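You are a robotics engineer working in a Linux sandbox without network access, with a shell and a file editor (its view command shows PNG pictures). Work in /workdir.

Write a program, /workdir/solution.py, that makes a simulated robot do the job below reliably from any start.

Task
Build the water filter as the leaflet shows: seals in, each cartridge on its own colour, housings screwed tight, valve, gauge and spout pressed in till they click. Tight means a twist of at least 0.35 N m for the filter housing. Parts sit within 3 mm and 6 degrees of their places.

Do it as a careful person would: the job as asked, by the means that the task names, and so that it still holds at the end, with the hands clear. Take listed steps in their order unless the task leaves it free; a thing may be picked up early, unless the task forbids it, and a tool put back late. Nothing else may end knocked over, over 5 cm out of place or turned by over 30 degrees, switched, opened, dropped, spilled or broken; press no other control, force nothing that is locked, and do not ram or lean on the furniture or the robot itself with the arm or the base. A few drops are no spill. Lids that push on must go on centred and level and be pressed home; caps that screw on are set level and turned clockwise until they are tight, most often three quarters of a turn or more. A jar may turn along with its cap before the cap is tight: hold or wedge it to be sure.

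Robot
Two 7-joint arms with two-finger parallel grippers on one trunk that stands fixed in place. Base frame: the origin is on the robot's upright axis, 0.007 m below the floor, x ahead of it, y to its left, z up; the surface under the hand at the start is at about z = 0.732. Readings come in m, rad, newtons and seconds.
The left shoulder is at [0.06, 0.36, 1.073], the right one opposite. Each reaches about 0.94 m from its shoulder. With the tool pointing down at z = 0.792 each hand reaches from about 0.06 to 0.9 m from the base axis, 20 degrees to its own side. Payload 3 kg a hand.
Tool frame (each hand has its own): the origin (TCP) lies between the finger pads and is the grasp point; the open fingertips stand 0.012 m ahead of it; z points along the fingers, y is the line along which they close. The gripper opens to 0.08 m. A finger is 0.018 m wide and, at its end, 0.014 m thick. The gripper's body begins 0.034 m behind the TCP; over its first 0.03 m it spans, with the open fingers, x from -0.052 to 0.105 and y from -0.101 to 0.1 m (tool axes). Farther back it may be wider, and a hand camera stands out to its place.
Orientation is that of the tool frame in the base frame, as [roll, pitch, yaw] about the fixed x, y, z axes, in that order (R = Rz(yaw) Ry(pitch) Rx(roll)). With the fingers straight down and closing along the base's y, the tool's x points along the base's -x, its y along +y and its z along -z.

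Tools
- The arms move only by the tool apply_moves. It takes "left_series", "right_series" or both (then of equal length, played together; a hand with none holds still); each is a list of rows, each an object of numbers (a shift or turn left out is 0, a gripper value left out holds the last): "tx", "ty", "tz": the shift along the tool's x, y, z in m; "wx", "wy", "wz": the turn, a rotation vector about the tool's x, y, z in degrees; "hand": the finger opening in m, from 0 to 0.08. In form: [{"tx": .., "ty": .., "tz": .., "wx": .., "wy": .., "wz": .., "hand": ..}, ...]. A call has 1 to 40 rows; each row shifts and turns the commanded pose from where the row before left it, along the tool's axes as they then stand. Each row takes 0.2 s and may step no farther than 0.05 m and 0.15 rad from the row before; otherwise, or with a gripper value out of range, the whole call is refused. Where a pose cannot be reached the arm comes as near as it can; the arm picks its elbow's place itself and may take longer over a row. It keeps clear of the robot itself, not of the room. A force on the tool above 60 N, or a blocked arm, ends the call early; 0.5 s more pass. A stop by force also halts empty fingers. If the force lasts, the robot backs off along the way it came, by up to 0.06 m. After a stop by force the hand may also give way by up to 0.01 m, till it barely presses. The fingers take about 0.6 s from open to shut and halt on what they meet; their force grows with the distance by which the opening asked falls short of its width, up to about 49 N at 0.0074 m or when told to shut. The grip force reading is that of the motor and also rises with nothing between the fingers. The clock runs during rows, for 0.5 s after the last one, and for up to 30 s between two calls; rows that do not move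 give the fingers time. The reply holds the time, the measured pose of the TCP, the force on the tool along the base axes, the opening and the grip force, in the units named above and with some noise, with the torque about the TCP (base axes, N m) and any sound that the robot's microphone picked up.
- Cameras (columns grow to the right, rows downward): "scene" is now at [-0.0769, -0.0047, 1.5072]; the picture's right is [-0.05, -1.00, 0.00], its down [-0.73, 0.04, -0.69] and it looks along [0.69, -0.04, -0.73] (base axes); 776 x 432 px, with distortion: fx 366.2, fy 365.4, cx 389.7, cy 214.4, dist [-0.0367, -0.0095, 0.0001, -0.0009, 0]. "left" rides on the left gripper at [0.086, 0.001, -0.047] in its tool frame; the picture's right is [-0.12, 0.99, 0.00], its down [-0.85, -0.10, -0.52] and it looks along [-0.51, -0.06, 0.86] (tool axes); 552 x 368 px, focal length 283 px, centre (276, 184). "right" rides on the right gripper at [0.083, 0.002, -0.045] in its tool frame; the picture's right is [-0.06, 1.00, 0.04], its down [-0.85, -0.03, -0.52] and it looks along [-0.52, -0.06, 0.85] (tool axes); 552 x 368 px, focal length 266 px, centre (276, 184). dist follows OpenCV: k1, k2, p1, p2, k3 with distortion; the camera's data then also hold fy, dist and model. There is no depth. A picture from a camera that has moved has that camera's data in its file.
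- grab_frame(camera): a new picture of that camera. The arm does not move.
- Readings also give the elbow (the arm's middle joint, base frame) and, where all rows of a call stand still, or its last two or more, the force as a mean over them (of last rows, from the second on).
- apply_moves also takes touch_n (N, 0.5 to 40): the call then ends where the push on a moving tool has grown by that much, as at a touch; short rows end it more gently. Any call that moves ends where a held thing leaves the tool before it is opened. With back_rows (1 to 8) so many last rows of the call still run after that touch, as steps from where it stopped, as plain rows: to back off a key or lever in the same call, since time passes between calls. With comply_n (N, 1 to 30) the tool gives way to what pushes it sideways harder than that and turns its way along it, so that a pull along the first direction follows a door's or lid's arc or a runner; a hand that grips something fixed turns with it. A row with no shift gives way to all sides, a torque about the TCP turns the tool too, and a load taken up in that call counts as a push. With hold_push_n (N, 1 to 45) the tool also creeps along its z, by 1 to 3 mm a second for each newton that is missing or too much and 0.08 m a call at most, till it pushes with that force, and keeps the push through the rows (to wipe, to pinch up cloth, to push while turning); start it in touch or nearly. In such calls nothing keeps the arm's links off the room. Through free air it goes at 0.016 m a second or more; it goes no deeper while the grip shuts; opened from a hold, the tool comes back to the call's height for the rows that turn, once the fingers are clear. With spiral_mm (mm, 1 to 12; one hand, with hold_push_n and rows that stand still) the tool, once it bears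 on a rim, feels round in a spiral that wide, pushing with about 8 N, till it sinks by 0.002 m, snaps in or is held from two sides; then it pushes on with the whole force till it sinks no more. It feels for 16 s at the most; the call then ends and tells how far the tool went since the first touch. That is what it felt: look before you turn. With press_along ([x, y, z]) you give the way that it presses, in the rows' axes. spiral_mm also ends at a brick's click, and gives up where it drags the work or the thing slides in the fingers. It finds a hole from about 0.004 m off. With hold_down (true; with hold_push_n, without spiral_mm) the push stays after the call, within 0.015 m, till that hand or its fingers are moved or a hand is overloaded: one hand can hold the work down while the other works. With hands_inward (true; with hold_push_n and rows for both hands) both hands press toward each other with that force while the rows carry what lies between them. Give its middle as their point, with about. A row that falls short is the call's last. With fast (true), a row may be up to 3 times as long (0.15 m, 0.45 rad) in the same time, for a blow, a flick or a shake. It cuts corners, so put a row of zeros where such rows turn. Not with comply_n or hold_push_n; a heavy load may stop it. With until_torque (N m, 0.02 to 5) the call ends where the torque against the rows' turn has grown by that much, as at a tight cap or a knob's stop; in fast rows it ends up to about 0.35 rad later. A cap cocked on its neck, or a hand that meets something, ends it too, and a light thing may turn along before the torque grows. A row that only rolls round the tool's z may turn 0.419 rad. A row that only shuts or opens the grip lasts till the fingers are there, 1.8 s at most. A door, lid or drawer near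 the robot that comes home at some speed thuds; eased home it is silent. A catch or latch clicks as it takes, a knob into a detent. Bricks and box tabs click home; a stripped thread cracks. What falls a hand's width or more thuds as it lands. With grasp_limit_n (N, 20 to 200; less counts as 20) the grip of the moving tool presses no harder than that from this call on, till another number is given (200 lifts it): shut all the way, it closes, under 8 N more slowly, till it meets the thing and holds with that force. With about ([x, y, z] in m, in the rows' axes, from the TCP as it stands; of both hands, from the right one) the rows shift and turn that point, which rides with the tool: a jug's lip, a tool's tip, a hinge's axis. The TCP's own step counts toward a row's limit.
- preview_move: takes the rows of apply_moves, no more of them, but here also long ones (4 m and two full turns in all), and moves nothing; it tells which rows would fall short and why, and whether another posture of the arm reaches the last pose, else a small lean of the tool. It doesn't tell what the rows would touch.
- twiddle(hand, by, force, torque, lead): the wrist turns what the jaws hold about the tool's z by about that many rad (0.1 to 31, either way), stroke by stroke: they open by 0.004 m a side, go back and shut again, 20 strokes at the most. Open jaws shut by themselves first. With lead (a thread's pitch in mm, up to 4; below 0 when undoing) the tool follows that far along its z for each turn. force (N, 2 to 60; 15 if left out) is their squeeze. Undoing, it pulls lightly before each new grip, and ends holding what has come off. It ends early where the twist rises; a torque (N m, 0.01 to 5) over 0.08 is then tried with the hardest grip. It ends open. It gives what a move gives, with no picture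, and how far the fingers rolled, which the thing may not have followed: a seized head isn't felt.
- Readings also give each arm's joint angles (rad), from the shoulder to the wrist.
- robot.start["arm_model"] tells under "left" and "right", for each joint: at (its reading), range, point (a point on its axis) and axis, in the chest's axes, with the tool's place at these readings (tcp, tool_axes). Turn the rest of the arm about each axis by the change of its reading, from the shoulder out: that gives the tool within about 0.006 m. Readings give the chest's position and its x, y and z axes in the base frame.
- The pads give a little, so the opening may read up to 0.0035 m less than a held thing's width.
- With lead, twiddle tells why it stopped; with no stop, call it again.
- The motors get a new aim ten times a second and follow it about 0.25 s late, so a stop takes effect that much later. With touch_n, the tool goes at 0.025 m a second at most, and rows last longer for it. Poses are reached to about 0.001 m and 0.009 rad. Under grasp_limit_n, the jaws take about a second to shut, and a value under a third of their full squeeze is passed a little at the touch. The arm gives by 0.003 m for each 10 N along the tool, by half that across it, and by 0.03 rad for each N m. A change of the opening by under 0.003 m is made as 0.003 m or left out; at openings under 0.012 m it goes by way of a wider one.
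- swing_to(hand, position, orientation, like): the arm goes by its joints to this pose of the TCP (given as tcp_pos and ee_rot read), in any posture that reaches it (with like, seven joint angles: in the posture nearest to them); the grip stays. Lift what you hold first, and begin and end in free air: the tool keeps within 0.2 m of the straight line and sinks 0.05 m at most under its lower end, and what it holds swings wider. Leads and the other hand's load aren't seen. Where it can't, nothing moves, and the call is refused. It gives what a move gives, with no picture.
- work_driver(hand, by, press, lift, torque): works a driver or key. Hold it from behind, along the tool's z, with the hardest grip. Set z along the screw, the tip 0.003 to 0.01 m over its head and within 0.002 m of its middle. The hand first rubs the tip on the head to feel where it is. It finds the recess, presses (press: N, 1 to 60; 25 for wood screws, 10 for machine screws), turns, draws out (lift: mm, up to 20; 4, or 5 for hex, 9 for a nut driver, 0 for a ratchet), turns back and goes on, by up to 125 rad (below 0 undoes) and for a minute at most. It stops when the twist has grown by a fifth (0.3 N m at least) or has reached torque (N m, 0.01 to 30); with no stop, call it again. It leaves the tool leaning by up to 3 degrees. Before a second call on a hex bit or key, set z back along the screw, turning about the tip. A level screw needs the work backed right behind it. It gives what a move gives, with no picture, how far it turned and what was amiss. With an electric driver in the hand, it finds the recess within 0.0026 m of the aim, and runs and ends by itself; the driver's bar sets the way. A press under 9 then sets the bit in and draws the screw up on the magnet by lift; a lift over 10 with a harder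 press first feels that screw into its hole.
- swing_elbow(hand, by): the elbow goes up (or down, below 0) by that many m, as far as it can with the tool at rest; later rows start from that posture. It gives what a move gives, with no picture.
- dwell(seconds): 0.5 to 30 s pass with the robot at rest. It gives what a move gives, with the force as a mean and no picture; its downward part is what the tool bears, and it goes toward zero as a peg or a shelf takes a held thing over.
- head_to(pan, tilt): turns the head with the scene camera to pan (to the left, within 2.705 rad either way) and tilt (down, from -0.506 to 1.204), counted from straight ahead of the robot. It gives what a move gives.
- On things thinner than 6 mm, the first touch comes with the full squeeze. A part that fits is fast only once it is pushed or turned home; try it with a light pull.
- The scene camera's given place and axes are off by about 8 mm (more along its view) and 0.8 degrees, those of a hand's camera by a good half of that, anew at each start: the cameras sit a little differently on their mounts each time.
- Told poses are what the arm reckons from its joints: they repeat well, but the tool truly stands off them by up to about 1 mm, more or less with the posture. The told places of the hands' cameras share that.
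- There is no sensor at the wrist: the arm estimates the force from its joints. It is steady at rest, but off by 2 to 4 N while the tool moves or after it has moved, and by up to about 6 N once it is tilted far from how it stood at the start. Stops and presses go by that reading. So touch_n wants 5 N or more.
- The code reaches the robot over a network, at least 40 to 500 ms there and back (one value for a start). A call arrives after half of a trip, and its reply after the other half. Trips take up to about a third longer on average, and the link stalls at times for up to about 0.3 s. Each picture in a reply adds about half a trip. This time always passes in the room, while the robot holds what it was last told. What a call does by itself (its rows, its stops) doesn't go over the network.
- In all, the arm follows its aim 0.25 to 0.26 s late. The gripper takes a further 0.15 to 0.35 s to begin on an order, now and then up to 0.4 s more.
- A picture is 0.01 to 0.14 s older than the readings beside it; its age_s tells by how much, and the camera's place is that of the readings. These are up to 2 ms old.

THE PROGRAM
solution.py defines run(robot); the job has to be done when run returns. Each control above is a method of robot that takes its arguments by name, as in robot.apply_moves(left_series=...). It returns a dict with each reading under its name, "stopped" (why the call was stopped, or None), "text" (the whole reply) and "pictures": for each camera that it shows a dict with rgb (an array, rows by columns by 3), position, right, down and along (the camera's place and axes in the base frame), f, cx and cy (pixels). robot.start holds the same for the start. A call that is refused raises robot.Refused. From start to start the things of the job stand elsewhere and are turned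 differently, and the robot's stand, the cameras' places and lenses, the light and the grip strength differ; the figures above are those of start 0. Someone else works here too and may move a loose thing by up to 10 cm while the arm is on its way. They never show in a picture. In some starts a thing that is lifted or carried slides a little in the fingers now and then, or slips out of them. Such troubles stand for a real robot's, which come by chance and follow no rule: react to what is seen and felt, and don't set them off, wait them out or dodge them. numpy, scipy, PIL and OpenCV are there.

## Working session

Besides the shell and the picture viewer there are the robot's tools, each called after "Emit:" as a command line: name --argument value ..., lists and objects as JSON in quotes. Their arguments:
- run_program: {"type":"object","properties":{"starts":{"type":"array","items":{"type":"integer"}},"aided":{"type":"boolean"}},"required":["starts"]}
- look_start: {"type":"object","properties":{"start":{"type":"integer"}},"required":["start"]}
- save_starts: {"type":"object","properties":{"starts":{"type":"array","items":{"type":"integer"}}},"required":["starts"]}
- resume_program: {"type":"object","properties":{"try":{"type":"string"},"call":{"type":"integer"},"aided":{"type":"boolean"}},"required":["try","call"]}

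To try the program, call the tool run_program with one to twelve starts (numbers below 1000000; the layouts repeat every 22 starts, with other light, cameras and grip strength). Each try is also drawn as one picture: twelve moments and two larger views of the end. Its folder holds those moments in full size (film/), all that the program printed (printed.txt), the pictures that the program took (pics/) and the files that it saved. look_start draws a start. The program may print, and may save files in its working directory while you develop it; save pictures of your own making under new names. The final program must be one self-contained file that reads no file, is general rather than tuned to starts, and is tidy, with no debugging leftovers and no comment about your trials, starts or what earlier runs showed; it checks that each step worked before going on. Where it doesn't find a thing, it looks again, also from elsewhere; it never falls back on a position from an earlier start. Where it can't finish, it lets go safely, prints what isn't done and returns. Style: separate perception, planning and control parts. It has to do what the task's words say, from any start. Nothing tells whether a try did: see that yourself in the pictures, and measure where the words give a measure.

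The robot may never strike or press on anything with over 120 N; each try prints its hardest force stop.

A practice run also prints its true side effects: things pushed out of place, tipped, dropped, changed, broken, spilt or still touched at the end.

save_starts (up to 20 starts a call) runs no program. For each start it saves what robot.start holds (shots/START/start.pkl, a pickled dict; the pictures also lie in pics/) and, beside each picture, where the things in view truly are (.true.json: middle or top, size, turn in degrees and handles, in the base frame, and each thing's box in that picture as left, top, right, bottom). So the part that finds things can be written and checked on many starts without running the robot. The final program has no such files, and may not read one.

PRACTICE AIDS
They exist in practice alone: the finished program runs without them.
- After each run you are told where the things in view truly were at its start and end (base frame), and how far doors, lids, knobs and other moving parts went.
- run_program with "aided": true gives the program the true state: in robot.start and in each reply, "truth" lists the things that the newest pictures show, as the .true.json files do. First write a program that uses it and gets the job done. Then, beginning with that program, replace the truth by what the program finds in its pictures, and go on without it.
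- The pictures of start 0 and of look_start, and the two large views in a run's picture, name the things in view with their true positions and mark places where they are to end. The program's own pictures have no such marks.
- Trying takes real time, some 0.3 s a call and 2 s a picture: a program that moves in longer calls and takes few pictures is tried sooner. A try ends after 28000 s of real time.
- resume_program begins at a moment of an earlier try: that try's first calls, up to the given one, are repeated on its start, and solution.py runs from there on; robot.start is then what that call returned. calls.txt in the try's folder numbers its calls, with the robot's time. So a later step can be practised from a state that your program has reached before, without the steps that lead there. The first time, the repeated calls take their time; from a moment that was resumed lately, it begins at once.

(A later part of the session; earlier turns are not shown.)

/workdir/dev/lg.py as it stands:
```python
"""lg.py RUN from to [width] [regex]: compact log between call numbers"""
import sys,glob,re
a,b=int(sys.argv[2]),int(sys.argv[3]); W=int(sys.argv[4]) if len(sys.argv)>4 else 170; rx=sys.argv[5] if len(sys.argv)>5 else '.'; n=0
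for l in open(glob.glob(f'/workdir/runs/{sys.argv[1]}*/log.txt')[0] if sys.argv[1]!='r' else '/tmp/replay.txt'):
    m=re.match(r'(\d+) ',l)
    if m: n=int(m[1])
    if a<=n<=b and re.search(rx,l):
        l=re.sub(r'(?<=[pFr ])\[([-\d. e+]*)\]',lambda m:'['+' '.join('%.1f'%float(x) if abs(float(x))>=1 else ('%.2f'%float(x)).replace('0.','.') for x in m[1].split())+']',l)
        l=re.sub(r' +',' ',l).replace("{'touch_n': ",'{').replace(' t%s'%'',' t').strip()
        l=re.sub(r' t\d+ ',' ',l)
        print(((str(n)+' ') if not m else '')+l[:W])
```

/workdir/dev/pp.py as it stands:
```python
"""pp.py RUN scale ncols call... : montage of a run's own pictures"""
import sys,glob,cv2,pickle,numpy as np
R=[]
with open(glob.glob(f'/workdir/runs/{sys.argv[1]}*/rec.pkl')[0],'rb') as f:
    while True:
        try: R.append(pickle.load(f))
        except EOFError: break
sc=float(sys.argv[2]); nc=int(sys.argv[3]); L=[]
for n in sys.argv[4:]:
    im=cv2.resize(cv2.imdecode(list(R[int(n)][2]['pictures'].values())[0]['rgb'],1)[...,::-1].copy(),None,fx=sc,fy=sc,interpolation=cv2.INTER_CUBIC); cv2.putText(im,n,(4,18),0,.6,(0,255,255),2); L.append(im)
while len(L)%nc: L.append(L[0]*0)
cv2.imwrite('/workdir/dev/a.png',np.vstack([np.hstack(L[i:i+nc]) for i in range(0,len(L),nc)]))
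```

```bash
cd /workdir && cat src/c_things.py src/f_world.py src/h_search.py
```

```text
# ======================================================================================
# Models: the things
# ======================================================================================

DOWN = np.diag([-1.0, 1.0, -1.0, 1.0])

# Red, green and blue as multiples of the table's.
PALETTE = {"table": (1, 1, 1), "white": (2.1, 2.05, 2.1), "black": (0.35, 0.35, 0.35), "blue": (0.55, 0.85, 1.55),
           "red": (1.4, 0.6, 0.6), "orange": (1.7, 1.0, 0.5), "wood": (1.5, 1.15, 0.88), "brass": (1.35, 1.05, 0.55),
           "paper": (1.8, 1.75, 1.75), "clear": (1, 1, 1), "metal": (1, 1, 1)}
COLOURS, TONES = list(PALETTE), np.array(list(PALETTE.values()))


def post(z0, z1, radius, colour, x=0, y=0, bore=0, rims=(-1, 1)):
    """An upright cylinder, given in millimetres."""
    return Cylinder(mm(x, y, z0), mm(x, y, z1), radius * MM, colour, bore * MM, rims)


def lying(tilt, height, roll=0.0):
    """The pose of a thing that lies with its axis tipped towards +x and its origin at the given height."""
    return pose(height * EZ) @ turned(EY, tilt) @ turned(EZ, roll)


@dataclass(eq=False)
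class Grasp:
    frame: np.ndarray
    width: float
    opening: float
    cost: float = 0.0

    @property
    def tilt(self):
        return angle_between(self.frame[:3, 2], -EZ)

    @property
    def release(self):
        """The opening at which the fingers just let go."""
        return min(self.width + 8 * MM, 2.05 * self.width, MAX_OPENING)


def grasps_at(point, width, turns, tilts, short=0.0, cost=0.0, play=9, lean=0):
    """Grasps whose fingers close level round a point; in millimetres and degrees.

    At no turn they close along y. A tilt takes the hand away from the thing's z axis, and it stays short of that axis.
    A lean turns all of this about x.
    """
    centre = pose(mm(*point)) @ turned(EX, lean * DEG)
    return [Grasp(centre @ turned(EZ, turn * DEG) @ pose(np.sign(tilt) * short * MM * EX) @ turned(EY, tilt * DEG) @ DOWN,
                  width * MM, min((width + 2 * play) * MM, MAX_OPENING), cost + 0.3 * abs(tilt * DEG))
            for turn, tilt in itertools.product(turns, tilts)]


def both_ways(*values):
    return sorted({sign * value for value in values for sign in (-1, 1)})


def wall_grasps():
    """Pinches on a seal's wall, with the lowest corner of the fingers level with its underside."""
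    result = []
    for side, tilt in itertools.product((-1, 1), np.array(both_ways(0, 12, 24, 36)) * DEG):
        corner = 7 * np.tanh(tilt / (15 * DEG))
        height = 0.8 + (9 - abs(corner)) * abs(np.sin(tilt))
        frame = pose(mm(0, side * 25.5, height)) @ turned(EY, tilt) @ DOWN @ pose(mm(corner, 0, -12))
        result.append(Grasp(frame, 6 * MM, 16 * MM, 4 * tilt ** 2))
    return result


def valve_grasps(turns, tilts, **options):
    """Grasps between the end of the valve's outlet and the far side of its body."""
    result = []
    for turn in turns:
        across = heading((turn % 180 + 90) * DEG)
        outlet, body = np.array([-24, 5.5 * np.sign(across[1].round(6)), 0]), -9 * across
        result += grasps_at((outlet + body) / 2 + 36 * EZ, (outlet - body) @ across, (turn,), tilts, play=7, **options)
    return result


@dataclass(eq=False)
class Kind:
    """What a thing looks like, how it may rest on the table and how it may be held. Its origin is at its foot."""
    name: str
    solids: list
    rests: list
    holds: list = field(default_factory=list)
    round: bool = False
    usual: int = 2
    wobble: float = 0.01
    bulk: list = field(default_factory=list)

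    def __post_init__(self):
        self.rests = [shifted(rest, -apply(rest, self.middle) * (1, 1, 0)) for rest in self.rests]

    @cached_property
    def balls(self):
        return np.vstack([solid.balls() for solid in self.solids])

    @cached_property
    def middle(self):
        return (self.balls[:, :3].min(0) + self.balls[:, :3].max(0)) / 2

    @cached_property
    def corners(self):
        points, radii = self.balls[:, :3], self.balls[:, 3:]
        return np.array(list(itertools.product(*zip((points - radii).min(0), (points + radii).max(0)))))

    @cached_property
    def reach(self):
        return (norm(self.balls[:, :3] - self.middle) + 1.5 * self.balls[:, 3]).max()

    @cached_property
    def grain(self):
        """How finely it has to be searched for."""
        return max(2.5 * MM, self.reach / 28)

    def distance(self, points):
        return np.min([solid.distance(points) for solid in self.solids + self.bulk], axis=0)

    def lowest(self, frame):
        """The height of its lowest point."""
        return min(solid.lowest(frame) for solid in self.solids)

    def room(self, balls):
        return (self.distance(balls[..., :3]) - balls[..., 3]).min(-1)

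    @cached_property
    def grasps(self):
        """The holds at which nothing but the pads touches the thing."""
        return [grasp for grasp in self.holds
                if self.room(carried(grasp.frame, finger_balls(grasp.width + 3 * MM))) > -1.2 * MM
                and self.room(carried(grasp.frame, np.vstack([PALM_BALLS, CAMERA_BALLS]))) > 3 * MM]

    def spins(self, frame, count=72):
        """All poses that mean the same for this kind."""
        return frame @ turned(EZ, circle(count if self.round else 1))


SOCKETS = {"black": mm(0, 22, 0), "white": mm(-86, 22, 0), "orange": mm(86, 22, 0)}
PORTS = {"valve": mm(-115, -44, 0), "gauge": mm(-43, -44, 0), "spout": mm(115, -44, 0)}
COLLAR_TOP, REST_TOP, HOUSING_HEIGHT = mm(42, 14, 128)


def base_solids():
    solids = [RoundedBox(mm(-134.5, -63.5, 4), mm(134.5, 63.5, 28), 4 * MM, "white")]
    for colour, (x, y, _) in SOCKETS.items():
        solids += [post(28, 42, 36, "white", x / MM, y / MM, bore=31.3, rims=(1,)), post(28, 47.5, 6.2, colour, x / MM, y / MM)]
    return solids + [post(28, 44, 10.8, colour, x / MM, y / MM) for colour, (x, y, _) in zip(("blue", "black", "metal"), PORTS.values())]


def spout_solids():
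    bend = [mm(30 - 30 * np.cos(angle), 0, 121.5 + 30 * np.sin(angle)) for angle in np.linspace(0, np.pi, 9)]
    line = [mm(0, 0, 48), *bend, mm(60, 0, 113)]
    return ([post(0, 18, 4.75, "metal"), post(18, 48, 9, "metal")]
            + [Cylinder(a, b, 4.5 * MM, "metal", rims=()) for a, b in zip(line, line[1:])])


ALL_ROUND = range(0, 360, 30)
ANY_TILT = both_ways(0, 10, 20, 30, 42, 54, 66, 78, 90)
SOME_TILT = both_ways(20, 30, 42, 54, 66)
STEEP_TILT = both_ways(42, 54, 66, 78, 90, 105, 120)

BASE = Kind("base", base_solids(), [np.eye(4)],
            [grasp for x in (0, -86, 86) for grasp in
             grasps_at((x, 22, 44), 72, range(0, 360, 15), both_ways(0, 12, 24, 36), cost=abs(x) / 100)])
SEAL = Kind("seal", [post(0, 4, 28.5, "red", bore=22.5)], [pose(REST_TOP * EZ), np.eye(4)], wall_grasps(), round=True)
CARTRIDGES = {colour: Kind(f"{colour} cartridge", [post(0, 100, 19.5, colour, bore=7)], [np.eye(4), lying(np.pi / 2, 19.5 * MM)],
                           grasps_at((0, 0, 86), 39, (0,), ANY_TILT, play=12)
                           + grasps_at((0, 0, 92), 39, (0,), STEEP_TILT, short=9, cost=0.8)
                           + grasps_at((0, 0, 60), 39, (0,), STEEP_TILT, cost=0.3, play=12), round=True, usual=1)
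              for colour in SOCKETS}
HOUSING = Kind("housing", [post(108, 126.5, 28.3, "blue"), post(126.5, 128, 26.5, "blue", rims=()),
                           post(12, 15, 28.7, "blue", bore=27.5), post(0, 108, 28.5, "clear", rims=(-1,))],
               [lying(np.pi / 2, 28.7 * MM), np.eye(4), lying(np.pi, HOUSING_HEIGHT)],
               grasps_at((0, 0, 119), 58, (0,), ANY_TILT, short=2, play=11)
               + [grasp for height in (95, 70) for grasp in
                  grasps_at((0, 0, height), 57.4, (0,), STEEP_TILT, short=6, cost=0.2, play=11)], round=True)
VALVE = Kind("valve", [post(0, 18, 4.75, "white"), post(18, 45, 9, "white"), Box(mm(-16, -3.5, 46), mm(7, 3.5, 53), "blue"),
                       Cylinder(mm(-24, 0, 35), mm(-7, 0, 35), 5.5 * MM, "white", rims=(-1,))],
             [lying(np.pi / 2, 9 * MM, side * np.pi / 2) for side in (-1, 1)] + [lying(np.pi / 2, 9 * MM)],
             grasps_at((0, 0, 36), 18, (0, 180), ANY_TILT) + grasps_at((0, 0, 36), 18, (0, 180), STEEP_TILT, short=6.5, cost=0.2)
             + valve_grasps((90, 270), ANY_TILT, cost=0.2) + valve_grasps((90, 270), STEEP_TILT, short=6.5, cost=0.3)
             + grasps_at((0, 0, 36), 18, both_ways(17, 163), SOME_TILT, cost=0.6)
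             + valve_grasps(both_ways(45, 60, 75, 105, 120, 135), SOME_TILT, cost=0.9)
             + grasps_at((0, 0, 6), 9.5, (0, 90, 180, 270), both_ways(78, 90, 105, 120, 135), short=6.5, cost=0.8, play=7))
GAUGE = Kind("gauge", [post(25, 43, 17, "black"), post(43, 43.5, 15.3, "white", rims=(1,)), post(0, 18, 4.75, "brass"),
                       post(18, 25, 7.6, "brass")],
             [lying(66 * DEG, 4.3 * MM), lying(np.pi / 2, 17 * MM), lying(np.pi, 43.5 * MM)],
             grasps_at((0, 0, 36), 34, (0,), ANY_TILT + both_ways(105, 120))
             + grasps_at((0, 0, 35), 34, (0,), STEEP_TILT, short=6, cost=0.4, play=6)
             + grasps_at((0, -22, 34), 18.5, (0, 180), both_ways(0, 15, 30), short=6, cost=1, play=7, lean=90), round=True)
DIAL_MARKS = mm(0, 0, 43.5) + MM * np.vstack([np.arange(2, 11)[:, None] * heading(210 * DEG),
                                              11.8 * heading(np.arange(-30, 211, 30) * DEG)])
SPOUT = Kind("spout", spout_solids(), [lying(np.pi / 2, 8 * MM, side * np.pi / 2) for side in (-1, 1)],
             grasps_at((0, 0, 127), 9, (0, 180), both_ways(0, 15, 30, 45))
             + grasps_at((0, 0, 112), 9, ALL_ROUND, STEEP_TILT, cost=0.4)
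             + grasps_at((0, 0, 36), 18, ALL_ROUND, STEEP_TILT, short=7, cost=0.4), wobble=1)
BLOCK = Kind("block", [Box(mm(-22, -100, 4), mm(22, 100, 22), "wood"), Box(mm(-30, -100, 0), mm(30, 100, 4), "wood")], [np.eye(4)])
SPOUT_IN_BLOCK = pose(mm(0, 70, 4)) @ turned(EY, 3 * DEG)
REST = Kind("rest", [Box(mm(-125, -12.5, 0), mm(125, 12.5, 14), "wood")], [np.eye(4)])
BOARD = pose(mm(0, -96, 1)) @ turned(EX, -29.5 * DEG)
LEAFLET = Kind("leaflet", [Box(mm(-210, 0, 0), mm(210, 2, 303), "paper", BOARD),
                           Box(mm(-210, -94, 0), mm(210, 96, 2), "paper")], [np.eye(4)],
               bulk=[Box(mm(-140, -30, 0), mm(140, 0, 240), "paper", pose(mm(0, 96, 0)) @ turned(EX, 10 * DEG))])
UNSEEN = Kind("space not yet seen", [Box((0.22, -0.9, 0), (1.4, 0.9, 0.29), "clear")], [np.eye(4)])


@dataclass(eq=False)
class Thing:
    kind: Kind
    pose: np.ndarray

    @property
    def middle(self):
        return apply(self.pose, self.kind.middle)

    def overlaps(self, thing):
        if thing.kind is self.kind and norm(thing.middle - self.middle) < 0.65 * self.kind.reach:
            return True
        balls = carried(inverse(thing.pose) @ self.pose, self.kind.balls)
        return np.mean(thing.kind.distance(balls[:, :3]) < np.maximum(balls[:, 3] - 8 * MM, 0.5 * MM)) > 0.12


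@dataclass(eq=False)
class Seat:
    """Where a part belongs on the base.

    The heights are those of its foot: at the end, where it comes to rest by itself, where it enters, and where it is clear.
    """
    name: str
    kind: Kind
    spot: np.ndarray
    home: float
    loose: float
    mouth: float
    clear: float

    def frame(self, base, height):
        return base.pose @ pose(self.spot + height * EZ)


FITTINGS = (VALVE, GAUGE, SPOUT)
SEATS = ([Seat(f"seal at the {colour} spigot", SEAL, spot, *mm(28, 41.5, 43, 100)) for colour, spot in SOCKETS.items()]
         + [Seat(f"{colour} cartridge", CARTRIDGES[colour], spot, *mm(28, 28, 50, 135)) for colour, spot in SOCKETS.items()]
         + [Seat(f"housing over the {colour} cartridge", HOUSING, spot, *mm(32, 38, 41, 150)) for colour, spot in SOCKETS.items()]
         + [Seat(kind.name, kind, PORTS[kind.name], *mm(27, 29.5, 44, 100)) for kind in FITTINGS])


class World:
    """What is known of the table and the things on it."""

    def __init__(self, table):
        self.table, self.things, self.clutter, self.extent = table, [], None, None
        self.mounted = {}

    def all_of(self, *kinds):
        return [thing for thing in self.things if thing.kind in kinds]

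    @property
    def base(self):
        return self.all_of(BASE)[0]

    def set_table(self, height):
        """Corrects the table's height, and with it that of all things."""
        for thing in self.things:
            thing.pose = raised(thing.pose, height - self.table)
        self.table = height

    def mount(self, thing):
        """From now on the thing goes wherever the base goes."""
        self.mounted[thing] = inverse(self.base.pose) @ thing.pose

    def follow_base(self):
        for thing, frame in self.mounted.items():
            thing.pose = self.base.pose @ frame

    def mark_extent(self):
        """Notes the area between the things as a part of the table that is surely there."""
        self.extent = Delaunay([thing.middle[:2] for thing in self.things])

    def on_table(self, points):
        return self.extent.find_simplex(points[..., :2]) >= 0

    def ground_distance(self, points, table=True):
        """Distance from the low things that have no model, and from the table."""
        height = points[..., 2] - self.table
        distance = height if table else np.full(height.shape, np.inf)
        return distance if self.clutter is None else np.minimum(distance, self.clutter.distance(points, height))

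    def visible(self, points, eyes, balls, slack):
        """Tells for each point whether nothing known hides it from its eye; slack is the depth to which it may lie in a body."""
        depth, _ = cast(self.things, eyes, points - eyes)
        return (depth > 1 - slack / norm(points - eyes)) & ~hidden_by_balls(eyes, points, balls)


def cast(things, eyes, rays):
    """For each ray the parameter at which it meets the first opaque solid, and the number of that solid's colour."""
    eyes, along = np.broadcast_to(eyes, rays.shape), unit(rays)
    depth, colour = np.full(len(rays), np.inf), np.zeros(len(rays), int)
    for thing in things:
        offset = thing.middle - eyes
        near = np.nonzero((offset * offset).sum(1) - (offset * along).sum(1) ** 2 < thing.kind.reach ** 2)[0]
        local = inverse(thing.pose)
        origin, ray = apply(local, eyes[near]), rays[near] @ local[:3, :3].T
        for solid in thing.kind.solids if len(near) else ():
            if solid.colour != "clear":
                hit = solid.first_hit(origin, ray)
                first = hit < depth[near]
                depth[near[first]], colour[near[first]] = hit[first], COLOURS.index(solid.colour)
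    return depth, colour


PROBES = 32
UNLIKELY, DOUBTFUL, LIKELY, CERTAIN = 0.05, 0.14, 0.25, 0.5


class Grid:
    """Square cells over a part of the table."""

    def __init__(self, low, high, step):
        self.low, self.step = np.array(low[:2]), step
        self.shape = tuple(int(count) + 1 for count in (np.array(high[:2]) - self.low) / step)

    def cells(self, points):
        cells = np.clip(np.round((points[..., :2] - self.low) / self.step), 0, np.array(self.shape) - 1).astype(int)
        return cells[..., 0], cells[..., 1]

    def points(self, height):
        x, y = np.indices(self.shape) * self.step + self.low[:, None, None]
        return np.stack([x, y, np.full(self.shape, height)], -1)


def leaflet_probes():
    """Points on both sides of the foot and of the two flanks of a leaflet's board."""
    along, up = np.linspace(-0.19, 0.19, 16)[:, None] * EX, np.linspace(0.023, 0.207, 9)[:, None] * EZ
    return [("paper", 2.0, apply(BOARD, along + 0.023 * EZ), apply(BOARD, along) - 0.018 * EY)] + [
        ("paper", 1.0, apply(BOARD, up + side * 0.195 * EX), apply(BOARD, up + side * 0.225 * EX)) for side in (-1, 1)]


@cache
def probes(kind, rest):
    """For each colour of a resting thing: its weight, points within it and points just beside it."""
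    if kind is LEAFLET:
        return leaflet_probes()
    frame, half = kind.rests[rest], kind.reach + 3 * kind.grain
    cells = Grid((-half, -half), (half, half), kind.grain / 3).points(0)
    tops, feet = (np.array([side - side * solid.first_hit(apply(inverse(frame), cells + side * EZ), -side * frame[2, :3])
                            for solid in kind.solids]) for side in (1, -1))
    uppermost = np.where(np.isfinite(tops.max(0)), tops.argmax(0), -1)
    groups = []
    for colour in sorted({solid.colour for solid in kind.solids}):
        patch = np.isin(uppermost, [index for index, solid in enumerate(kind.solids) if solid.colour == colour])
        depth = ndimage.distance_transform_edt(patch)
        if depth.max() < 2:
            continue
        distance, nearest = ndimage.distance_transform_edt(~patch, return_indices=True)
        sets = []
        for zone in (depth >= min(depth.max(), 2), (distance >= 3) & (distance <= 5)):
            chosen = np.random.default_rng(0).permutation(np.argwhere(zone))[:PROBES].T
            owners = tuple(nearest[:, chosen[0], chosen[1]])
            top, foot = (heights[(uppermost[owners], *owners)] for heights in (tops, feet))
            shares = np.resize((0.95, 0.5, 0.95, 0.25), len(top))
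            sets.append(cells[tuple(chosen)] + (foot + shares * (top - foot))[:, None] * EZ)
        groups.append((colour, patch.sum() ** 0.25, *sets))
    return groups


class Search:
    """Looks over a part of the table for resting things, by the colours that all views agree on."""

    def __init__(self, views, world, low, high):
        self.views, self.world, self.low, self.high = views, world, low, high
        self.depths = [view.depths(world.things) for view in views]

    def layers(self, grid, colour, height, alone=False):
        """For each view, how much it shows a colour at each cell of a level grid and whether it shows the cell at all."""
        points = grid.points(height).astype(np.float32)
        for view, depths in zip(self.views, self.depths):
            flat = view.flattened(np.dstack([view.colours[colour], depths]), grid, height)
            ahead = points @ view.pose[:3, 2].astype(np.float32) - np.float32(place(view.pose) @ view.pose[:3, 2])
            yield flat[..., 0], flat[..., 1] > np.maximum(ahead - 0.006, 8 if alone else 0.01)

    def agreement(self, grid, colour, height):
        values, seen = map(np.array, zip(*self.layers(grid, colour, height)))
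        count = seen.sum(0, dtype=np.float32)
        if colour == "table":
            value = (values * seen).max(0) * ramp(count, -0.5, min(len(self.views), 2))
        else:
            value = np.exp((np.log(values + 0.08) * seen).sum(0) / np.maximum(count, 1)) - 0.08
        trust = count / (count + 0.7)
        return np.dstack([value * trust, trust])

    def candidates(self, kind, rests):
        """The likeliest poses of a kind, among the given ways in which it may rest."""
        grid, found = Grid(self.low, self.high, kind.grain), []
        rim, (lines, columns) = int(1.5 * kind.reach / grid.step) + 5, grid.shape

        @cache
        def layer(colour, level):
            return np.pad(self.agreement(grid, colour, self.world.table + 2 * grid.step * level), ((rim,), (rim,), (0,)))

        def mean(colour, points, yaw, unseen):
            total = np.zeros(grid.shape + (2,), np.float32)
            for line, column, level in np.round(points @ about(EZ, yaw).T / grid.step / (1, 1, 2) + (rim, rim, 0)).astype(int):
                total += layer(colour, level)[line:line + lines, column:column + columns]
            return (total[..., 0] + unseen * 0.15 * len(points)) / (total[..., 1] + 0.15 * len(points))

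        on_top = ramp(mean("table", 1.4 * kind.reach * heading(circle(PROBES)), 0, 0), *((0, 0.25) if kind is LEAFLET else (0.2, 0.65)))
        for index in rests:
            rest = kind.rests[index]
            yaws = circle(1 if kind.round and abs(rest[2, 2]) > 0.99 else min(int(3 * kind.reach / grid.step), 72))
            groups = probes(kind, index)
            scores = np.array([sum(weight * np.log(np.maximum(mean(colour, inner, yaw, 0) - mean(colour, outer, yaw, 0.3), 0) + 0.1)
                                   for colour, weight, inner, outer in groups) for yaw in yaws], np.float32)
            scores = (np.exp(scores / sum(group[1] for group in groups)) - 0.1) * on_top
            apart = int(0.6 * kind.reach / grid.step) | 1
            tops = ndimage.maximum_filter(scores, (len(yaws) // 4 | 1, apart, apart), mode=("wrap", "nearest", "nearest"))
            peaks = np.argwhere((scores == tops) & (scores > 0.06))
            for rank, peak in enumerate(sorted(map(tuple, peaks), key=lambda peak: -scores[peak])[:20]):
                frame = flat_pose(*(grid.low + grid.step * np.array(peak[1:])), self.world.table, yaws[peak[0]]) @ rest
                found.append((scores[peak] / (3 + rank + 2 * index), scores[peak], Thing(kind, frame)))
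        return [guess[1:] for guess in sorted(found, key=lambda guess: -guess[0])]

    def best(self, guesses, tries=5, **doubt):
        """Fits the first guesses that stand clear of the known things, and gives the best with its credit."""
        known, best = self.world.things, (0.0, 0.0, None)
        for score, thing in itertools.islice((guess for guess in guesses if not any(map(guess[1].overlaps, known))), tries):
            reach = min(0.2 * thing.kind.reach, 0.025)
            for share in (1, 0.5):
                fit_resting(thing, self.views, known, share * reach, shift=1.5 * reach / MM, **doubt)
            if not any(map(thing.overlaps, known)):
                trust = credit(thing, self.views, known)
                best = max(best, (trust * np.sqrt(score), trust, thing), key=lambda result: result[0])
            if best[1] > CERTAIN:
                break
        return best[1:]

    def find(self, kind, tries=5, **doubt):
        """The best supported thing of a kind that is not known yet, with its credit."""
        result = self.best(self.candidates(kind, range(min(kind.usual, len(kind.rests)))), tries, **doubt)
        if result[0] < LIKELY and len(kind.rests) > kind.usual:
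            trust, thing = self.best(self.candidates(kind, range(kind.usual, len(kind.rests))), tries, **doubt)
            result = max(result, (0.6 * trust, thing), key=lambda found: found[0])
        return result

    def in_seat(self, seat):
        """The part that best fits the views in a seat, at any depth and turned any way, with its credit."""
        known, kind, found = self.world.things, seat.kind, []
        heights = spread((seat.loose - seat.home) / 2, 5 * MM) + (seat.loose + seat.home) / 2
        for height, spin in itertools.product(heights, circle(1 if kind.round else 12)):
            part = Thing(kind, seat.frame(self.world.base, height) @ turned(EZ, spin))
            fit([on_table(part, 1.5, 20, 6, 8)], self.views, known)
            found.append((credit(part, self.views, known), part))
        return max(found, key=lambda result: result[0])

    def clutter(self):
        """Where something stands that has no model."""
        grid = Grid(self.low, self.high, 5 * MM)
        shares = []
        for colour in ("table", "paper"):
            values, seen = map(np.array, zip(*self.layers(grid, colour, self.world.table + 0.03, alone=True)))
            shares.append(((values * seen).sum(0) + 0.2 * (colour == "table")) / (seen.sum(0) + 0.2))
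        taken, points = shares[0] < 0.55, grid.points(self.world.table + 0.015)
        for thing in self.world.things:
            taken &= thing.kind.distance(apply(inverse(thing.pose), points)) > 0.014
        taken = ndimage.binary_opening(ndimage.binary_closing(taken, iterations=2), iterations=3)
        wide = ndimage.binary_opening(taken, iterations=13)
        tall = ndimage.binary_opening(taken & (shares[1] > 0.3), iterations=7)
        return Clutter(grid, {0.04: taken & ~wide, 0.14: tall})


class Clutter:
    """Upright blocks of given heights over cells of a grid."""

    def __init__(self, grid, blocks):
        self.grid = grid
        self.gaps = {height: ndimage.distance_transform_edt(~cells) * grid.step - 8 * MM
                     for height, cells in blocks.items() if cells.any()}

    def distance(self, points, height):
        cells = self.grid.cells(points)
        return np.min([np.maximum(gaps[cells], height - top) for top, gaps in self.gaps.items()], axis=0, initial=np.inf)
```

```bash
cd /workdir && python dev/lg.py 033_start26 70 140 200 | cut -c1-220
```

```text
70 pic right
70 refresh base moved [-.23 -.15 .00] 0.0deg sup 0.70 like 0.50 TE [.14 -.00 -.15] yaw -89.0 tilt 0
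70 load slid [.03 -.05 -.12] r[.05 .50 .01] in base [-.84 21.9 48.6] r[-.68 .20 119.7] sup [.50 .54 .77 .64] d [.27 .10] TE [-.73 -.19 -.53] yaw 95.0 tilt 5 | base 6 0.05 -0.15] yaw -89.0 tilt 0
71 r rows2 {8.0} p[698.7 -180.3 788.9] F[1.2 -1.1 -.30] T[0.24 0.16 0.22] w5.9
72 r grip 12 p[699.6 -182.6 788.7] F[3.5 -4.8 -.80] T[ 0.08 0.32 -0.06] w11.5
73 r rows2 p[704.3 -183.3 848.9] F[.80 .40 .70] T[-0.02 0.21 0.07] w12.1
73 stroke 1.57 of 1.57 right tilt 0 w15 cost 0.0
74 r grip 22 p[704.4 -183.1 849.0] F[.90 .30 .30] T[-0.04 0.23 0. ] w22.0
75 r swing p[686.2 -160.4 854.1] F[1.4 -.60 .60] T[0.15 0.16 0.06] w22.0 q[ 0.17 0.61 0.15 1.79 -0.13 0.75 -0.14]
76 pic right
76 refresh base moved [-.37 1.0 .00] 0.1deg sup 0.75 like 0.63 TE [-.47 .04 -.15] yaw -89.0 tilt 0
77 r rows2 p[685.7 -158.5 794.0] F[2.4 -1.8 1.8] T[0.26 0.25 0.01] w22.0
78 r rows9 p[686.1 -157.9 775.9] F[-.60 -2.5 14.5] T[0.18 0.49 0.12] w22.0
79 r rows13 p[685.3 -158.9 793.6] F[.60 -.80 .40] T[0.29 0.22 0.07] w22.0
80 r rows9 p[685.8 -158.6 775.9] F[-6.1 -3.8 15.5] T[0.19 0.19 0.06] w22.0
81 r rows3 p[685.6 -159.1 853.4] F[1.2 -.10 .70] T[0.03 0.11 0.04] w22.0
82 pic right
83 r swing p[666.3 -178.8 849.4] F[2.0 -1.3 .10] T[ 0.18 0.17 -0.07] w22.0 q[-0.04 0.53 0.31 2.08 -0.06 0.33 1.12]
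84 pic right
84 refresh base moved [.27 -.07 .00] 0.0deg sup 0.68 like 0.52 TE [-.74 .11 -.15] yaw -89.0 tilt 0
84 refresh seal moved [.96 -.13 -2.3] 0.1deg sup 0.80 like 0.86 [.07 22.7 25.7] r[.17 .03 119.7] TE [-.42 -.27 1.4] yaw 96.0 tilt 0
84 ===== seal at the white spigot
84 pick ['right tilt 12 w6 cost 0.5', None]
85 r grip 16 p[666.2 -178.7 849.3] F[1.8 -1.3 .10] T[ 0.16 0.19 -0.05] w16.0
86 l swing p[583.8 302.6 1131.8] F[1.7 .60 -.60] T[-0.19 0.13 0.05] w79.9 q[ 0.13 -0.14 -0.12 2.1 0.36 1.14 -1.64]
87 l swing p[299.8 499.9 1171.6] F[-.70 .80 -.10] T[-0.05 -0.08 0.1 ] w79.9 q[-0.25 -0.94 -0.19 2.57 -0.15 1.5 -1.55]
88 r swing p[799.3 -69.0 819.1] F[.20 -2.1 .40] T[ 0.17 -0.05 0.17] w16.0 q[ 0.25 1.04 0.16 1.16 -0. 0.79 -0.73]
89 pic right
89 refresh seal moved [-.16 -.40 .00] 0.0deg sup 0.62 like 0.88 TE [-.84 .19 -.90] yaw -168.0 tilt 0
90 r rows2 {8.0} p[805.8 -58.2 760.0] F[.30 -1.1 1.0] T[ 0.06 -0.08 0.24] w16.0
91 r grip 0 p[805.8 -58.3 760.0] F[.30 -1.1 1.1] T[ 0.03 -0.08 0.21] w0.0
91 PRINT seal at the white spigot: the seal is not properly between the fingers
92 r rows2 p[799.3 -69.1 817.5] F[1.5 -.60 .60] T[0.12 0.17 0. ] w0.0
93 r swing p[713.8 -109.6 968.0] F[.30 -1.4 .30] T[ 0.27 -0.03 0.32] w0.0 q[0.12 0.79 0.17 1.18 0.37 1.49 1.04]
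94 pic right
95 r swing p[721.0 -206.8 917.7] F[-.80 -.80 1.1] T[ 0.01 -0.01 0.26] w0.0 q[-0.08 0.82 0.25 1.27 0.32 1.44 -0.86]
96 pic right
97 r swing p[677.8 -95.8 886.4] F[1.3 -.90 .60] T[0. 0.21 0.02] w0.0 q[ 0.14 0.82 0.41 1.33 -0.38 1.38 -1.83]
98 r swing p[646.6 61.3 917.5] F[2.6 -1.5 1.6] T[ 0.24 0.42 -0.27] w0.0 q[ 0.35 0.83 0.58 1.4 -1.09 1.31 -2.77]
99 pic right
100 r swing p[797.0 -35.3 990.7] F[3.2 .90 .70] T[ 0.05 0.53 -0.31] w0.0 q[ 0.33 0.92 0.37 0.99 -0.9 1.25 -1.44]
101 pic right
102 r swing p[681.2 29.3 920.5] F[.90 -.10 2.3] T[ 0.26 0.21 -0.28] w0.0 q[ 0.67 0.92 0.1 1.11 -0.79 1.45 0.65]
103 pic right
104 r swing p[729.9 -114.0 876.4] F[1.4 -1.6 1.5] T[0.12 0.16 0.16] w0.0 q[ 0.27 0.98 0.15 1.01 -0.14 1.46 0.09]
105 r swing p[797.8 -253.9 915.0] F[-1.4 .40 1.1] T[-0.17 -0.23 0.29] w0.0 q[-0.13 1.05 0.22 0.9 0.48 1.49 -0.45]
106 pic right
107 r swing p[607.9 -425.6 1162.9] F[.80 .00 1.6] T[-0.06 0.09 0.22] w0.0 q[-0.2 0.06 0.02 1.74 0.16 1.49 -0.4 ]
108 r swing p[300.1 -500.2 1171.9] F[1.5 -1.7 -.60] T[0.22 0.25 0.18] w0.0 q[-0.25 -0.93 -0.19 2.57 -0.15 1.5 -0.35]
109 l swing p[518.6 550.4 1063.1] F[-.50 .20 .40] T[ 0.07 -0.02 -0.01] w79.9 q[-0.21 -0.16 -0.08 2.3 -0.42 1. -0.74]
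110 pic left
111 l swing p[480.4 418.2 1069.0] F[.70 .80 -.60] T[-0.05 0.28 0.05] w79.9 q[-0.08 -0.23 -0.02 2.29 -0.07 1.31 -0.88]
112 pic left
113 l swing p[698.4 298.4 1070.7] F[-.90 1.9 -1.1] T[-0.11 -0.17 -0.01] w79.9 q[-0.13 0.09 0.23 2.14 -0.25 0.41 -2.8 ]
114 pic left
115 l swing p[731.3 208.0 1041.5] F[.20 1.6 .50] T[-0.11 -0.01 0.11] w79.9 q[-0.2 0.28 0.45 2.11 0.14 0.07 -2.98]
116 pic left
117 l swing p[484.9 104.7 1069.8] F[-.90 1.0 -.90] T[-0.03 -0.1 0.03] w79.9 q[ 0.1 -0.24 0.45 2.35 -0.01 0.87 -2.55]
118 pic left
119 l swing p[299.6 500.2 1172.1] F[.70 -.40 -.60] T[ 0.24 -0.06 0.01] w79.9 q[-0.25 -0.94 -0.19 2.57 -0.15 1.49 -1.55]
120 r swing p[531.6 -671.0 1075.1] F[-.10 -.20 .70] T[ 0.05 0.33 -0.08] w0.0 q[-0.27 -0.14 -0.32 2.41 -0.45 0.34 -2.49]
121 pic right
122 r swing p[515.7 -466.3 1070.2] F[1.1 -1.2 1.0] T[0.24 0.13 0.06] w0.0 q[-0.17 -0.36 -0.05 2.54 -0.1 0.7 -2.37]
123 pic right
124 r swing p[711.2 -367.0 1075.4] F[.80 -.20 1.7] T[-0.03 0.31 0.05] w0.0 q[ 0.03 0.1 -0.04 2.14 0. 0.33 -3.07]
125 pic right
126 r swing p[766.9 -204.2 1056.6] F[1.1 -.90 1.3] T[0.21 0.1 0.08] w0.0 q[ 0.11 0.33 0.12 1.9 0.42 0.31 -3.11]
127 pic right
128 r swing p[519.8 -268.3 1058.5] F[.30 -.10 .80] T[0.22 0.2 0.13] w0.0 q[ 0.13 0.12 0.07 1.92 0.01 1.65 -0.58]
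129 pic right
129 found base 0.53 [663.7 -158.8 761.8]
129 found base 0.53 [663.7 -158.9 761.8]
129 refresh base moved [.00 .01 .00] 0.0deg sup 0.71 like 0.77 TE [-.71 -.16 -.15] yaw -89.0 tilt 0
129 found leaflet 0.62 [998.6 -175.1 864.1]
129 found block 0.60 [716.6 -529.4 739.4]
129 found seal 0.69 [825.8 -72.2 747.9]
129 found seal 0.70 [810.9 -242.5 747.9]
129 found rest 0.55 [814.7 -180.7 738.9]
129 found housing 0.30 [462.6 -417.1 760.6]
129 found housing 0.32 [574.5 -340.5 760.6]
129 found housing 0.31 [757.0 -367.1 760.6]
129 found black cartridge 0.67 [721.9 54.7 781.9]
129 found white cartridge 0.41 [817.2 44.3 781.9]
129 found orange cartridge 0.76 [542.9 -36.1 781.9]
129 found valve 0.55 [688.4 -449.7 740.9]
129 found gauge 0.48 [516.6 -526.0 745.6]
129 found spout 0.06 [902.3 -301.2 739.9]
129 found spout 0.23 [777.8 -577.1 811.1]
129 found leaflet 0.52 [1110.5 309.1 864.1]
129 in_seat 0.00 [-86.0 21.1 35.7] r[1.5 .61 -.05] TE [3.0 -86.5 -8.7] yaw 96.0 tilt 0
129 ===== seal at the white spigot
129 pick ['right tilt 12 w6 cost 0.5', None]
130 r grip 16 p[520.0 -268.1 1058.4] F[.20 -.20 .80] T[0.24 0.16 0.13] w16.0
131 r swing p[798.8 -68.5 818.6] F[1.3 -.60 -1.9] T[0.07 0.06 0.17] w16.0 q[ 0.25 1.04 0.16 1.15 -0.01 0.8 -0.73]
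132 pic right
132 refresh seal moved [-.33 -.72 .00] 0.0deg sup 0.60 like 0.90 TE [-.47 -.03 -.90] yaw -169.0 tilt 0
133 r rows2 {8.0} p[803.9 -58.3 759.9] F[.30 -2.2 1.8] T[0.37 0.05 0.24] w16.0
134 r grip 0 p[804.2 -58.6 760.3] F[.20 -2.3 2.1] T[0.39 0.01 0.25] w0.0
134 PRINT seal at the white spigot: the seal is not properly between the fingers
135 r rows2 p[797.5 -69.4 819.8] F[2.3 -.30 2.0] T[ 0.05 0.19 -0.01] w0.0
136 r swing p[714.4 -110.1 967.8] F[.40 -1.5 .10] T[0.27 0.01 0.18] w0.0 q[0.15 0.79 0.13 1.18 0.39 1.49 1.03]
137 pic right
138 r swing p[721.7 -206.5 917.6] F[-.50 -1.6 1.2] T[ 0.19 -0.08 0.25] w0.0 q[-0.07 0.82 0.23 1.27 0.33 1.44 -0.87]
139 pic right
140 r swing p[677.3 -95.8 886.2] F[.70 -1.2 -.40] T[ 0.13 0.14 -0.05] w0.0 q[ 0.14 0.83 0.41 1.33 -0.38 1.39 -1.82]
```

```bash
cd /workdir && python dev/lg.py 033_start26 0 460 200 'grip 0|PRINT|pick|refresh seal|table' | cut -c1-200; python dev/lg.py 033_start26 20 50 200 | grep -v found | cut -c1-170; for r in 033_start22 033_start23 033_start25 032_start24; do echo $r; python dev/lg.py $r 0 200 200 'grip 0 |PRINT|pick|refresh seal moved .*like [0-9.]* TE' | head -14 | cut -c1-140; done
```

```text
28 cams ['[ 3.83 -0.27 0.61] r[-.20 -.07 -.24]', '[ 2.25 -1.04 3.16] r[.23 .78 .44]'] table 0.7340 TE [-.11 -.40 -2.2] yaw -89.0 tilt 0
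28 cams ['[-1.33 -2.16 0.32] r[.19 -.05 .09]', '[-1.32 -4.47 -0.91] r[.29 -.12 .43]'] table 0.7294 TE [2.3 -107.0 2.3] yaw -89.0 tilt 0
28 cams ['[-0.21 1.08 0.97] r[-.10 -.07 -.13]', '[-1.23 2.33 -0.79] r[-.13 -.16 -.11]'] table 0.7497 TE [-7.3 84.4 -17.9] yaw -89.0 tilt 0
28 cams ['[-0.24 -1.19 -0.22] r[.08 -.12 -.29]', '[-1.5 -4.88 1.35] r[.38 -.17 .00]'] table 0.7245 TE [-2.4 -21.6 7.2] yaw -89.0 tilt 0
28 cams ['[ 4.2 -0.88 1.52] r[-.29 -.09 -.21]', '[ 1.95 -0.9 3.4 ] r[.26 .83 .45]'] table 0.7333 TE [-.11 -.39 -1.6] yaw -89.0 tilt 0
43 cams ['[ 3.21 -1.97 2.64] r[-.42 .02 -.16]', '[ 1.92 -0.08 4.91] r[.32 .86 .53]'] table 0.7320 TE [.11 .05 -.25] yaw -89.0 tilt 0
52 table 0.7320 -> 0.7319
52 cams ['[ 3.17 -2.08 2.74] r[-.43 .03 -.16]', '[ 1.9 -0.14 4.98] r[.32 .86 .53]'] table 0.7319 TE [.08 .05 -.15] yaw -89.0 tilt 0
52 pick ['right tilt 0 w6 cost 0.1', None]
56 refresh seal moved [-.29 .50 .00] 0.0deg sup 0.66 like 0.97 TE [.02 -.91 -.90] yaw -1.0 tilt 0
58 r grip 0 p[792.0 -169.9 758.6] F[1.2 -1.7 .70] T[0.1 0.16 0.18] w5.9
84 refresh seal moved [.96 -.13 -2.3] 0.1deg sup 0.80 like 0.86 [.07 22.7 25.7] r[.17 .03 119.7] TE [-.42 -.27 1.4] yaw 96.0 tilt 0
84 pick ['right tilt 12 w6 cost 0.5', None]
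89 refresh seal moved [-.16 -.40 .00] 0.0deg sup 0.62 like 0.88 TE [-.84 .19 -.90] yaw -168.0 tilt 0
91 r grip 0 p[805.8 -58.3 760.0] F[.30 -1.1 1.1] T[ 0.03 -0.08 0.21] w0.0
91 PRINT seal at the white spigot: the seal is not properly between the fingers
129 pick ['right tilt 12 w6 cost 0.5', None]
132 refresh seal moved [-.33 -.72 .00] 0.0deg sup 0.60 like 0.90 TE [-.47 -.03 -.90] yaw -169.0 tilt 0
134 r grip 0 p[804.2 -58.6 760.3] F[.20 -2.3 2.1] T[0.39 0.01 0.25] w0.0
134 PRINT seal at the white spigot: the seal is not properly between the fingers
172 pick ['right tilt 12 w6 cost 0.5', None]
175 refresh seal moved [-.26 -.95 .00] 0.0deg sup 0.61 like 0.89 TE [-.08 -.16 -.90] yaw -158.0 tilt 0
177 r grip 0 p[802.3 -53.7 760.5] F[1.7 -1.3 .90] T[0.19 0.03 0.11] w0.0
177 PRINT seal at the white spigot: the seal is not properly between the fingers
213 pick ['right tilt 0 w6 cost 0.2', None]
216 refresh seal moved [-.35 .18 .00] 0.0deg sup 0.65 like 0.95 TE [.24 -.47 -.90] yaw 10.0 tilt 0
218 r grip 0 p[788.8 -255.3 759.0] F[1.8 .00 1.6] T[0.06 0.32 0.19] w5.6
246 refresh seal moved [.54 .24 -1.9] 0.4deg sup 0.79 like 0.87 [-85.9 22.3 26.1] r[-.25 .47 119.8] TE [-.88 .10 .84] yaw 102.0 tilt 0
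246 pick ['right tilt 0 w6 cost 0.2', None]
249 refresh seal moved [2.0 -1.6 .00] 0.0deg sup 0.26 like 0.46 TE [-3.5 1.2 -1.9] yaw -180.0 tilt 28
251 r grip 0 p[793.5 -81.1 758.5] F[2.6 -1.4 2.2] T[0.28 0.45 0.33] w0.0
251 PRINT seal at the orange spigot: the seal is not properly between the fingers
288 pick ['right tilt 12 w6 cost 0.5', None]
291 refresh seal moved [-2.0 -2.3 .00] 0.0deg sup 0.43 like 0.67 TE [-1.0 1.9 12.1] yaw -180.0 tilt 28
293 PRINT seal at the orange spigot: the fingers met something on their way to the seal
330 pick ['right tilt 12 w6 cost 0.5', None]
333 refresh seal moved [-2.8 -1.2 .00] 0.0deg sup 0.42 like 0.66 TE [-.26 2.2 12.1] yaw -178.0 tilt 28
335 PRINT seal at the orange spigot: the fingers met something on their way to the seal
372 PRINT seal at the orange spigot: no seal can be seen
407 pick ['right tilt 0 w6 cost 0.2', None]
410 refresh seal moved [-.29 .74 .00] 0.0deg sup 0.26 like 0.49 TE [4.1 -1.6 -.90] yaw -173.0 tilt 30
412 r grip 0 p[788.2 -82.6 758.7] F[2.1 -1.2 1.4] T[0.2 0.31 0.18] w0.0
412 PRINT seal at the orange spigot: the seal is not properly between the fingers
412 PRINT Stopped: the seal at the orange spigot could not be fitted.
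415 PRINT Not done: seal at the orange spigot, black cartridge, white cartridge, orange cartridge, housing over the black cartridge, housing over the white cartridge, housing over the orange cartridge
415 PRINT real 1019 cpu 308
20 r swing p[505.6 -445.8 1068.6] F[2.2 -2.7 .30] T[0.26 0.25 0.06] w79.9 q[-0.37 -0.37 0.21 2.51 -0.09 0.83 -2.36]
21 pic right
22 r swing p[752.6 -395.0 1073.2] F[1.8 -.70 .50] T[ 0. 0.15 -0.03] w79.9 q[-0.25 0.23 0.2 1.98 -0.04 0.37 -3.09]
23 pic right
24 r swing p[752.1 -134.2 1072.7] F[.70 -1.4 -.10] T[-0.01 0.04 0.03] w79.9 q[ 0.13 0.34 0.21 1.79 -0.5 0.53 -2.38]
25 pic right
26 r swing p[645.7 -164.8 1118.3] F[1.8 -.90 .50] T[ 0.25 0.23 -0.04] w79.9 q[ 0.23 0.12 0.13 1.82 -0.15 1.1 -0.98]
27 r swing p[497.4 -145.8 1073.4] F[2.4 -1.9 1.5] T[0.2 0.2 0.03] w79.9 q[0.28 0.15 0.09 1.84 0.19 1.68 0.43]
28 pic right
28 cams ['[ 3.83 -0.27 0.61] r[-.20 -.07 -.24]', '[ 2.25 -1.04 3.16] r[.23 .78 .44]'] table 0.7340 TE [-.11 -.40 -2.2] yaw -89.0 tilt 0
28 cams ['[-1.33 -2.16 0.32] r[.19 -.05 .09]', '[-1.32 -4.47 -0.91] r[.29 -.12 .43]'] table 0.7294 TE [2.3 -107.0 2.3] yaw -89.0 tilt 0
28 cams ['[-0.21 1.08 0.97] r[-.10 -.07 -.13]', '[-1.23 2.33 -0.79] r[-.13 -.16 -.11]'] table 0.7497 TE [-7.3 84.4 -17.9] yaw -89.0 tilt 0
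28 cams ['[-0.24 -1.19 -0.22] r[.08 -.12 -.29]', '[-1.5 -4.88 1.35] r[.38 -.17 .00]'] table 0.7245 TE [-2.4 -21.6 7.2] yaw -89.0 tilt 0
28 cams ['[ 4.2 -0.88 1.52] r[-.29 -.09 -.21]', '[ 1.95 -0.9 3.4 ] r[.26 .83 .45]'] table 0.7333 TE [-.11 -.39 -1.6] yaw -89.0 tilt 0
29 r swing p[666.4 -242.7 899.7] F[-1.4 -2.0 2.0] T[ 0.11 -0.12 0.15] w79.9 q[-0.02 0.41 0.16 2. 0.46 0.71 -1.18]
30 pic right
31 r swing p[646.3 -134.2 919.0] F[1.6 -2.0 .10] T[ 0.21 0.22 -0.05] w79.9 q[ 0.03 0.41 0.36 1.97 -0.27 0.71 1.51]
32 pic right
33 r swing p[731.7 -154.3 918.7] F[2.7 -1.0 1.6] T[0.2 0.38 0.08] w79.9 q[ 0.12 0.68 0.23 1.47 -0.15 1.07 -2.68]
34 pic right
35 r swing p[571.8 -409.6 1145.2] F[1.0 -.70 .30] T[ 0.11 0.36 -0.1 ] w79.9 q[-0.07 -0.13 0.02 2.02 -0.15 1.28 -2.11]
36 r swing p[299.7 -500.2 1173.0] F[2.7 -2.0 .90] T[ 0.47 0.31 -0.01] w79.9 q[-0.25 -0.94 -0.19 2.57 -0.15 1.5 -1.55]
37 l swing p[604.3 313.4 1128.9] F[-1.2 1.0 -.50] T[ 0.04 -0.07 0.01] w79.9 q[ 0.22 -0.18 -0.08 2.21 -0.35 0.86 -0.4 ]
38 l swing p[623.6 -97.9 897.7] F[1.0 .90 .60] T[-0.06 0.26 0.05] w79.9 q[ 0.5 0.61 0.16 1.86 -0.44 0.18 -0.58]
39 pic left
40 l swing p[641.3 -152.3 918.6] F[1.0 1.3 -.70] T[-0.16 0.07 0.08] w79.9 q[ 0.68 0.73 0.05 1.47 -0.12 0.65 1.62]
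41 pic left
42 l swing p[679.1 -156.2 925.7] F[.60 1.2 -.20] T[-0.11 0.09 0.06] w79.9 q[ 0.68 0.98 0.07 0.96 -0.21 1.1 -2.29]
43 pic left
43 cams ['[ 3.21 -1.97 2.64] r[-.42 .02 -.16]', '[ 1.92 -0.08 4.91] r[.32 .86 .53]'] table 0.7320 TE [.11 .05 -.25] yaw -89.0 tilt 0
44 r grip 22 p[299.9 -500.0 1173.1] F[3.0 -1.2 .80] T[0.3 0.5 0.14] w22.1
45 l swing p[634.1 289.1 1200.3] F[-1.2 .90 -.30] T[ 0.06 -0.1 0.01] w79.9 q[ 0.36 0. -0.17 1.76 -0.24 1.32 -1.85]
46 l swing p[300.3 500.1 1172.0] F[-.30 1.4 .00] T[-0.14 -0.09 -0.07] w79.9 q[-0.04 -0.98 -0.33 2.56 -0.27 1.53 -1.42]
47 r swing p[516.6 -172.6 804.0] F[1.7 -1.4 1.5] T[ 0.28 0.16 -0.01] w22.1 q[ 0.29 0.36 0.08 2.41 -0.08 0.37 0.99]
48 r rows2 {12.0} p[515.9 -172.8 755.5] F[1.8 -.10 1.2] T[0.11 0.26 0.14] w22.1
49 r rows22 {8.0} p[516.7 -173.4 744.1] F[1.5 -1.3 1.0] T[0.23 0.36 0.04] w22.1 ["stopped in row 14 (right hand): F changed by as much as was asked; the commanded pose no
50 r rows12 {8.0} p[516.8 -173.2 744.1] F[1.4 -1.4 1.0] T[0.23 0.35 0.02] w22.1 ["stopped in row 4 (right hand): F changed by as much as was asked; the commanded pose now
033_start22
50 pick ['left tilt 0 w6 cost 0.1', None]
55 l grip 0 p[801.6 147.5 758.7] F[1.9 -1.2 1.4] T[-0.03 0.05 0.19] w5.4
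79 pick ['left tilt 12 w6 cost 0.8', None]
84 l grip 0 p[805.8 26.9 760.6] F[1.0 -1.3 2.1] T[0.14 0.11 0.02] w0.0
84 PRINT seal at the white spigot: the seal is not properly between the fingers
119 pick ['left tilt 12 w6 cost 0.7', None]
125 l grip 0 p[796.0 25.5 760.6] F[1.4 -1.0 2.2] T[-0.03 -0.02 0.15] w4.9
147 pick ['right tilt 24 w6 cost 1.6', None]
154 r grip 0 p[845.2 -70.2 762.3] F[-.30 -.60 -.10] T[ 0.06 -0.18 -0.15] w3.6
186 pick ['left tilt 0 w39 cost 0.2', None]
194 l grip 0 p[565.7 253.9 817.9] F[1.4 -1.4 1.7] T[-0.01 0.04 0.14] w38.2
033_start23
46 pick ['left tilt 0 w6 cost 0.1', None]
52 l grip 0 p[768.2 183.7 743.2] F[-1.5 .30 1.2] T[-0.06 -0.19 0.06] w6.1
74 pick ['left tilt 0 w6 cost 0.2', None]
79 l grip 0 p[758.4 111.1 742.9] F[-1.4 -1.0 1.5] T[ 0.17 -0.1 0.15] w6.1
105 pick ['left tilt 0 w6 cost 0.2', None]
111 l grip 0 p[751.5 20.5 743.7] F[-2.3 .30 .00] T[ 0.05 -0.19 0.16] w5.3
133 PRINT black cartridge: no black cartridge can be seen
162 pick ['left tilt 0 w39 cost 0.3', None]
165 PRINT black cartridge: the black cartridge is not where it was
200 pick ['left tilt 0 w39 cost 0.3', None]
033_start25
49 pick ['right tilt 0 w6 cost 0.1', None]
55 r grip 0 p[757.6 -180.1 758.5] F[.50 -.90 1.6] T[0.13 0.01 0.12] w5.8
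79 pick ['right tilt 0 w6 cost 0.2', None]
84 r grip 0 p[780.7 -90.2 758.3] F[-.60 -.20 2.2] T[-0.12 -0.09 0.29] w6.1
129 pick ['right tilt 0 w6 cost 0.3', None]
134 r grip 0 p[758.9 -275.1 758.2] F[.50 .20 .50] T[0. 0.08 0.27] w6.1
161 pick ['right tilt 30 w39 cost 0.6', None]
169 r grip 0 p[850.1 -11.5 818.0] F[-.70 -2.6 -.50] T[ 0.09 -0.24 0.21] w38.5
185 pick ['right tilt 10 w39 cost 0.3', None]
190 r grip 0 p[709.3 26.1 818.0] F[-.30 -.90 2.7] T[-0.01 0.03 0.26] w40.0
032_start24
40 pick ['left tilt 0 w6 cost 0.1', None]
45 l grip 0 p[746.2 210.2 760.9] F[2.1 .40 .50] T[-0.05 0.16 -0.03] w5.9
72 pick ['left tilt 0 w6 cost 0.1', None]
77 l grip 0 p[730.1 132.6 761.0] F[.00 .40 3.6] T[ 0.07 -0.01 -0.1 ] w6.0
102 pick ['left tilt 12 w6 cost 0.5', None]
107 l grip 0 p[768.6 297.8 762.1] F[.00 .50 -.30] T[-0.17 0.2 0. ] w5.3
132 pick ['left tilt 0 w39 cost 0.1', None]
137 l grip 0 p[725.4 386.0 821.8] F[1.0 -.20 .10] T[-0.01 0.14 -0.09] w39.0
151 pick ['left tilt 0 w39 cost 0.1', None]
156 l grip 0 p[550.1 428.5 822.4] F[1.2 -.10 -.10] T[0.15 0.15 0.13] w38.9
165 PRINT white cartridge: the white cartridge is not to be seen in the fingers
```

```bash
cd /workdir && python dev/pp.py 033_start26 0.9 3 89 94 100 132 175 249
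```

```text
Traceback (most recent call last):
  File "/workdir/dev/pp.py", line 10, in <module>
    im=cv2.resize(cv2.imdecode(list(R[int(n)][2]['pictures'].values())[0]['rgb'],1)[...,::-1].copy(),None,fx=sc,fy=sc,interpolation=cv2.INTER_CUBIC); cv2.putText(im,n,(4,18),0,.6,(0,255,255),2); L.append(im)
                               ~~~~~~~~~~~~~~~~~~~~~~~~~~~~~~~~~~~~~~~^^^
IndexError: list index out of range
```

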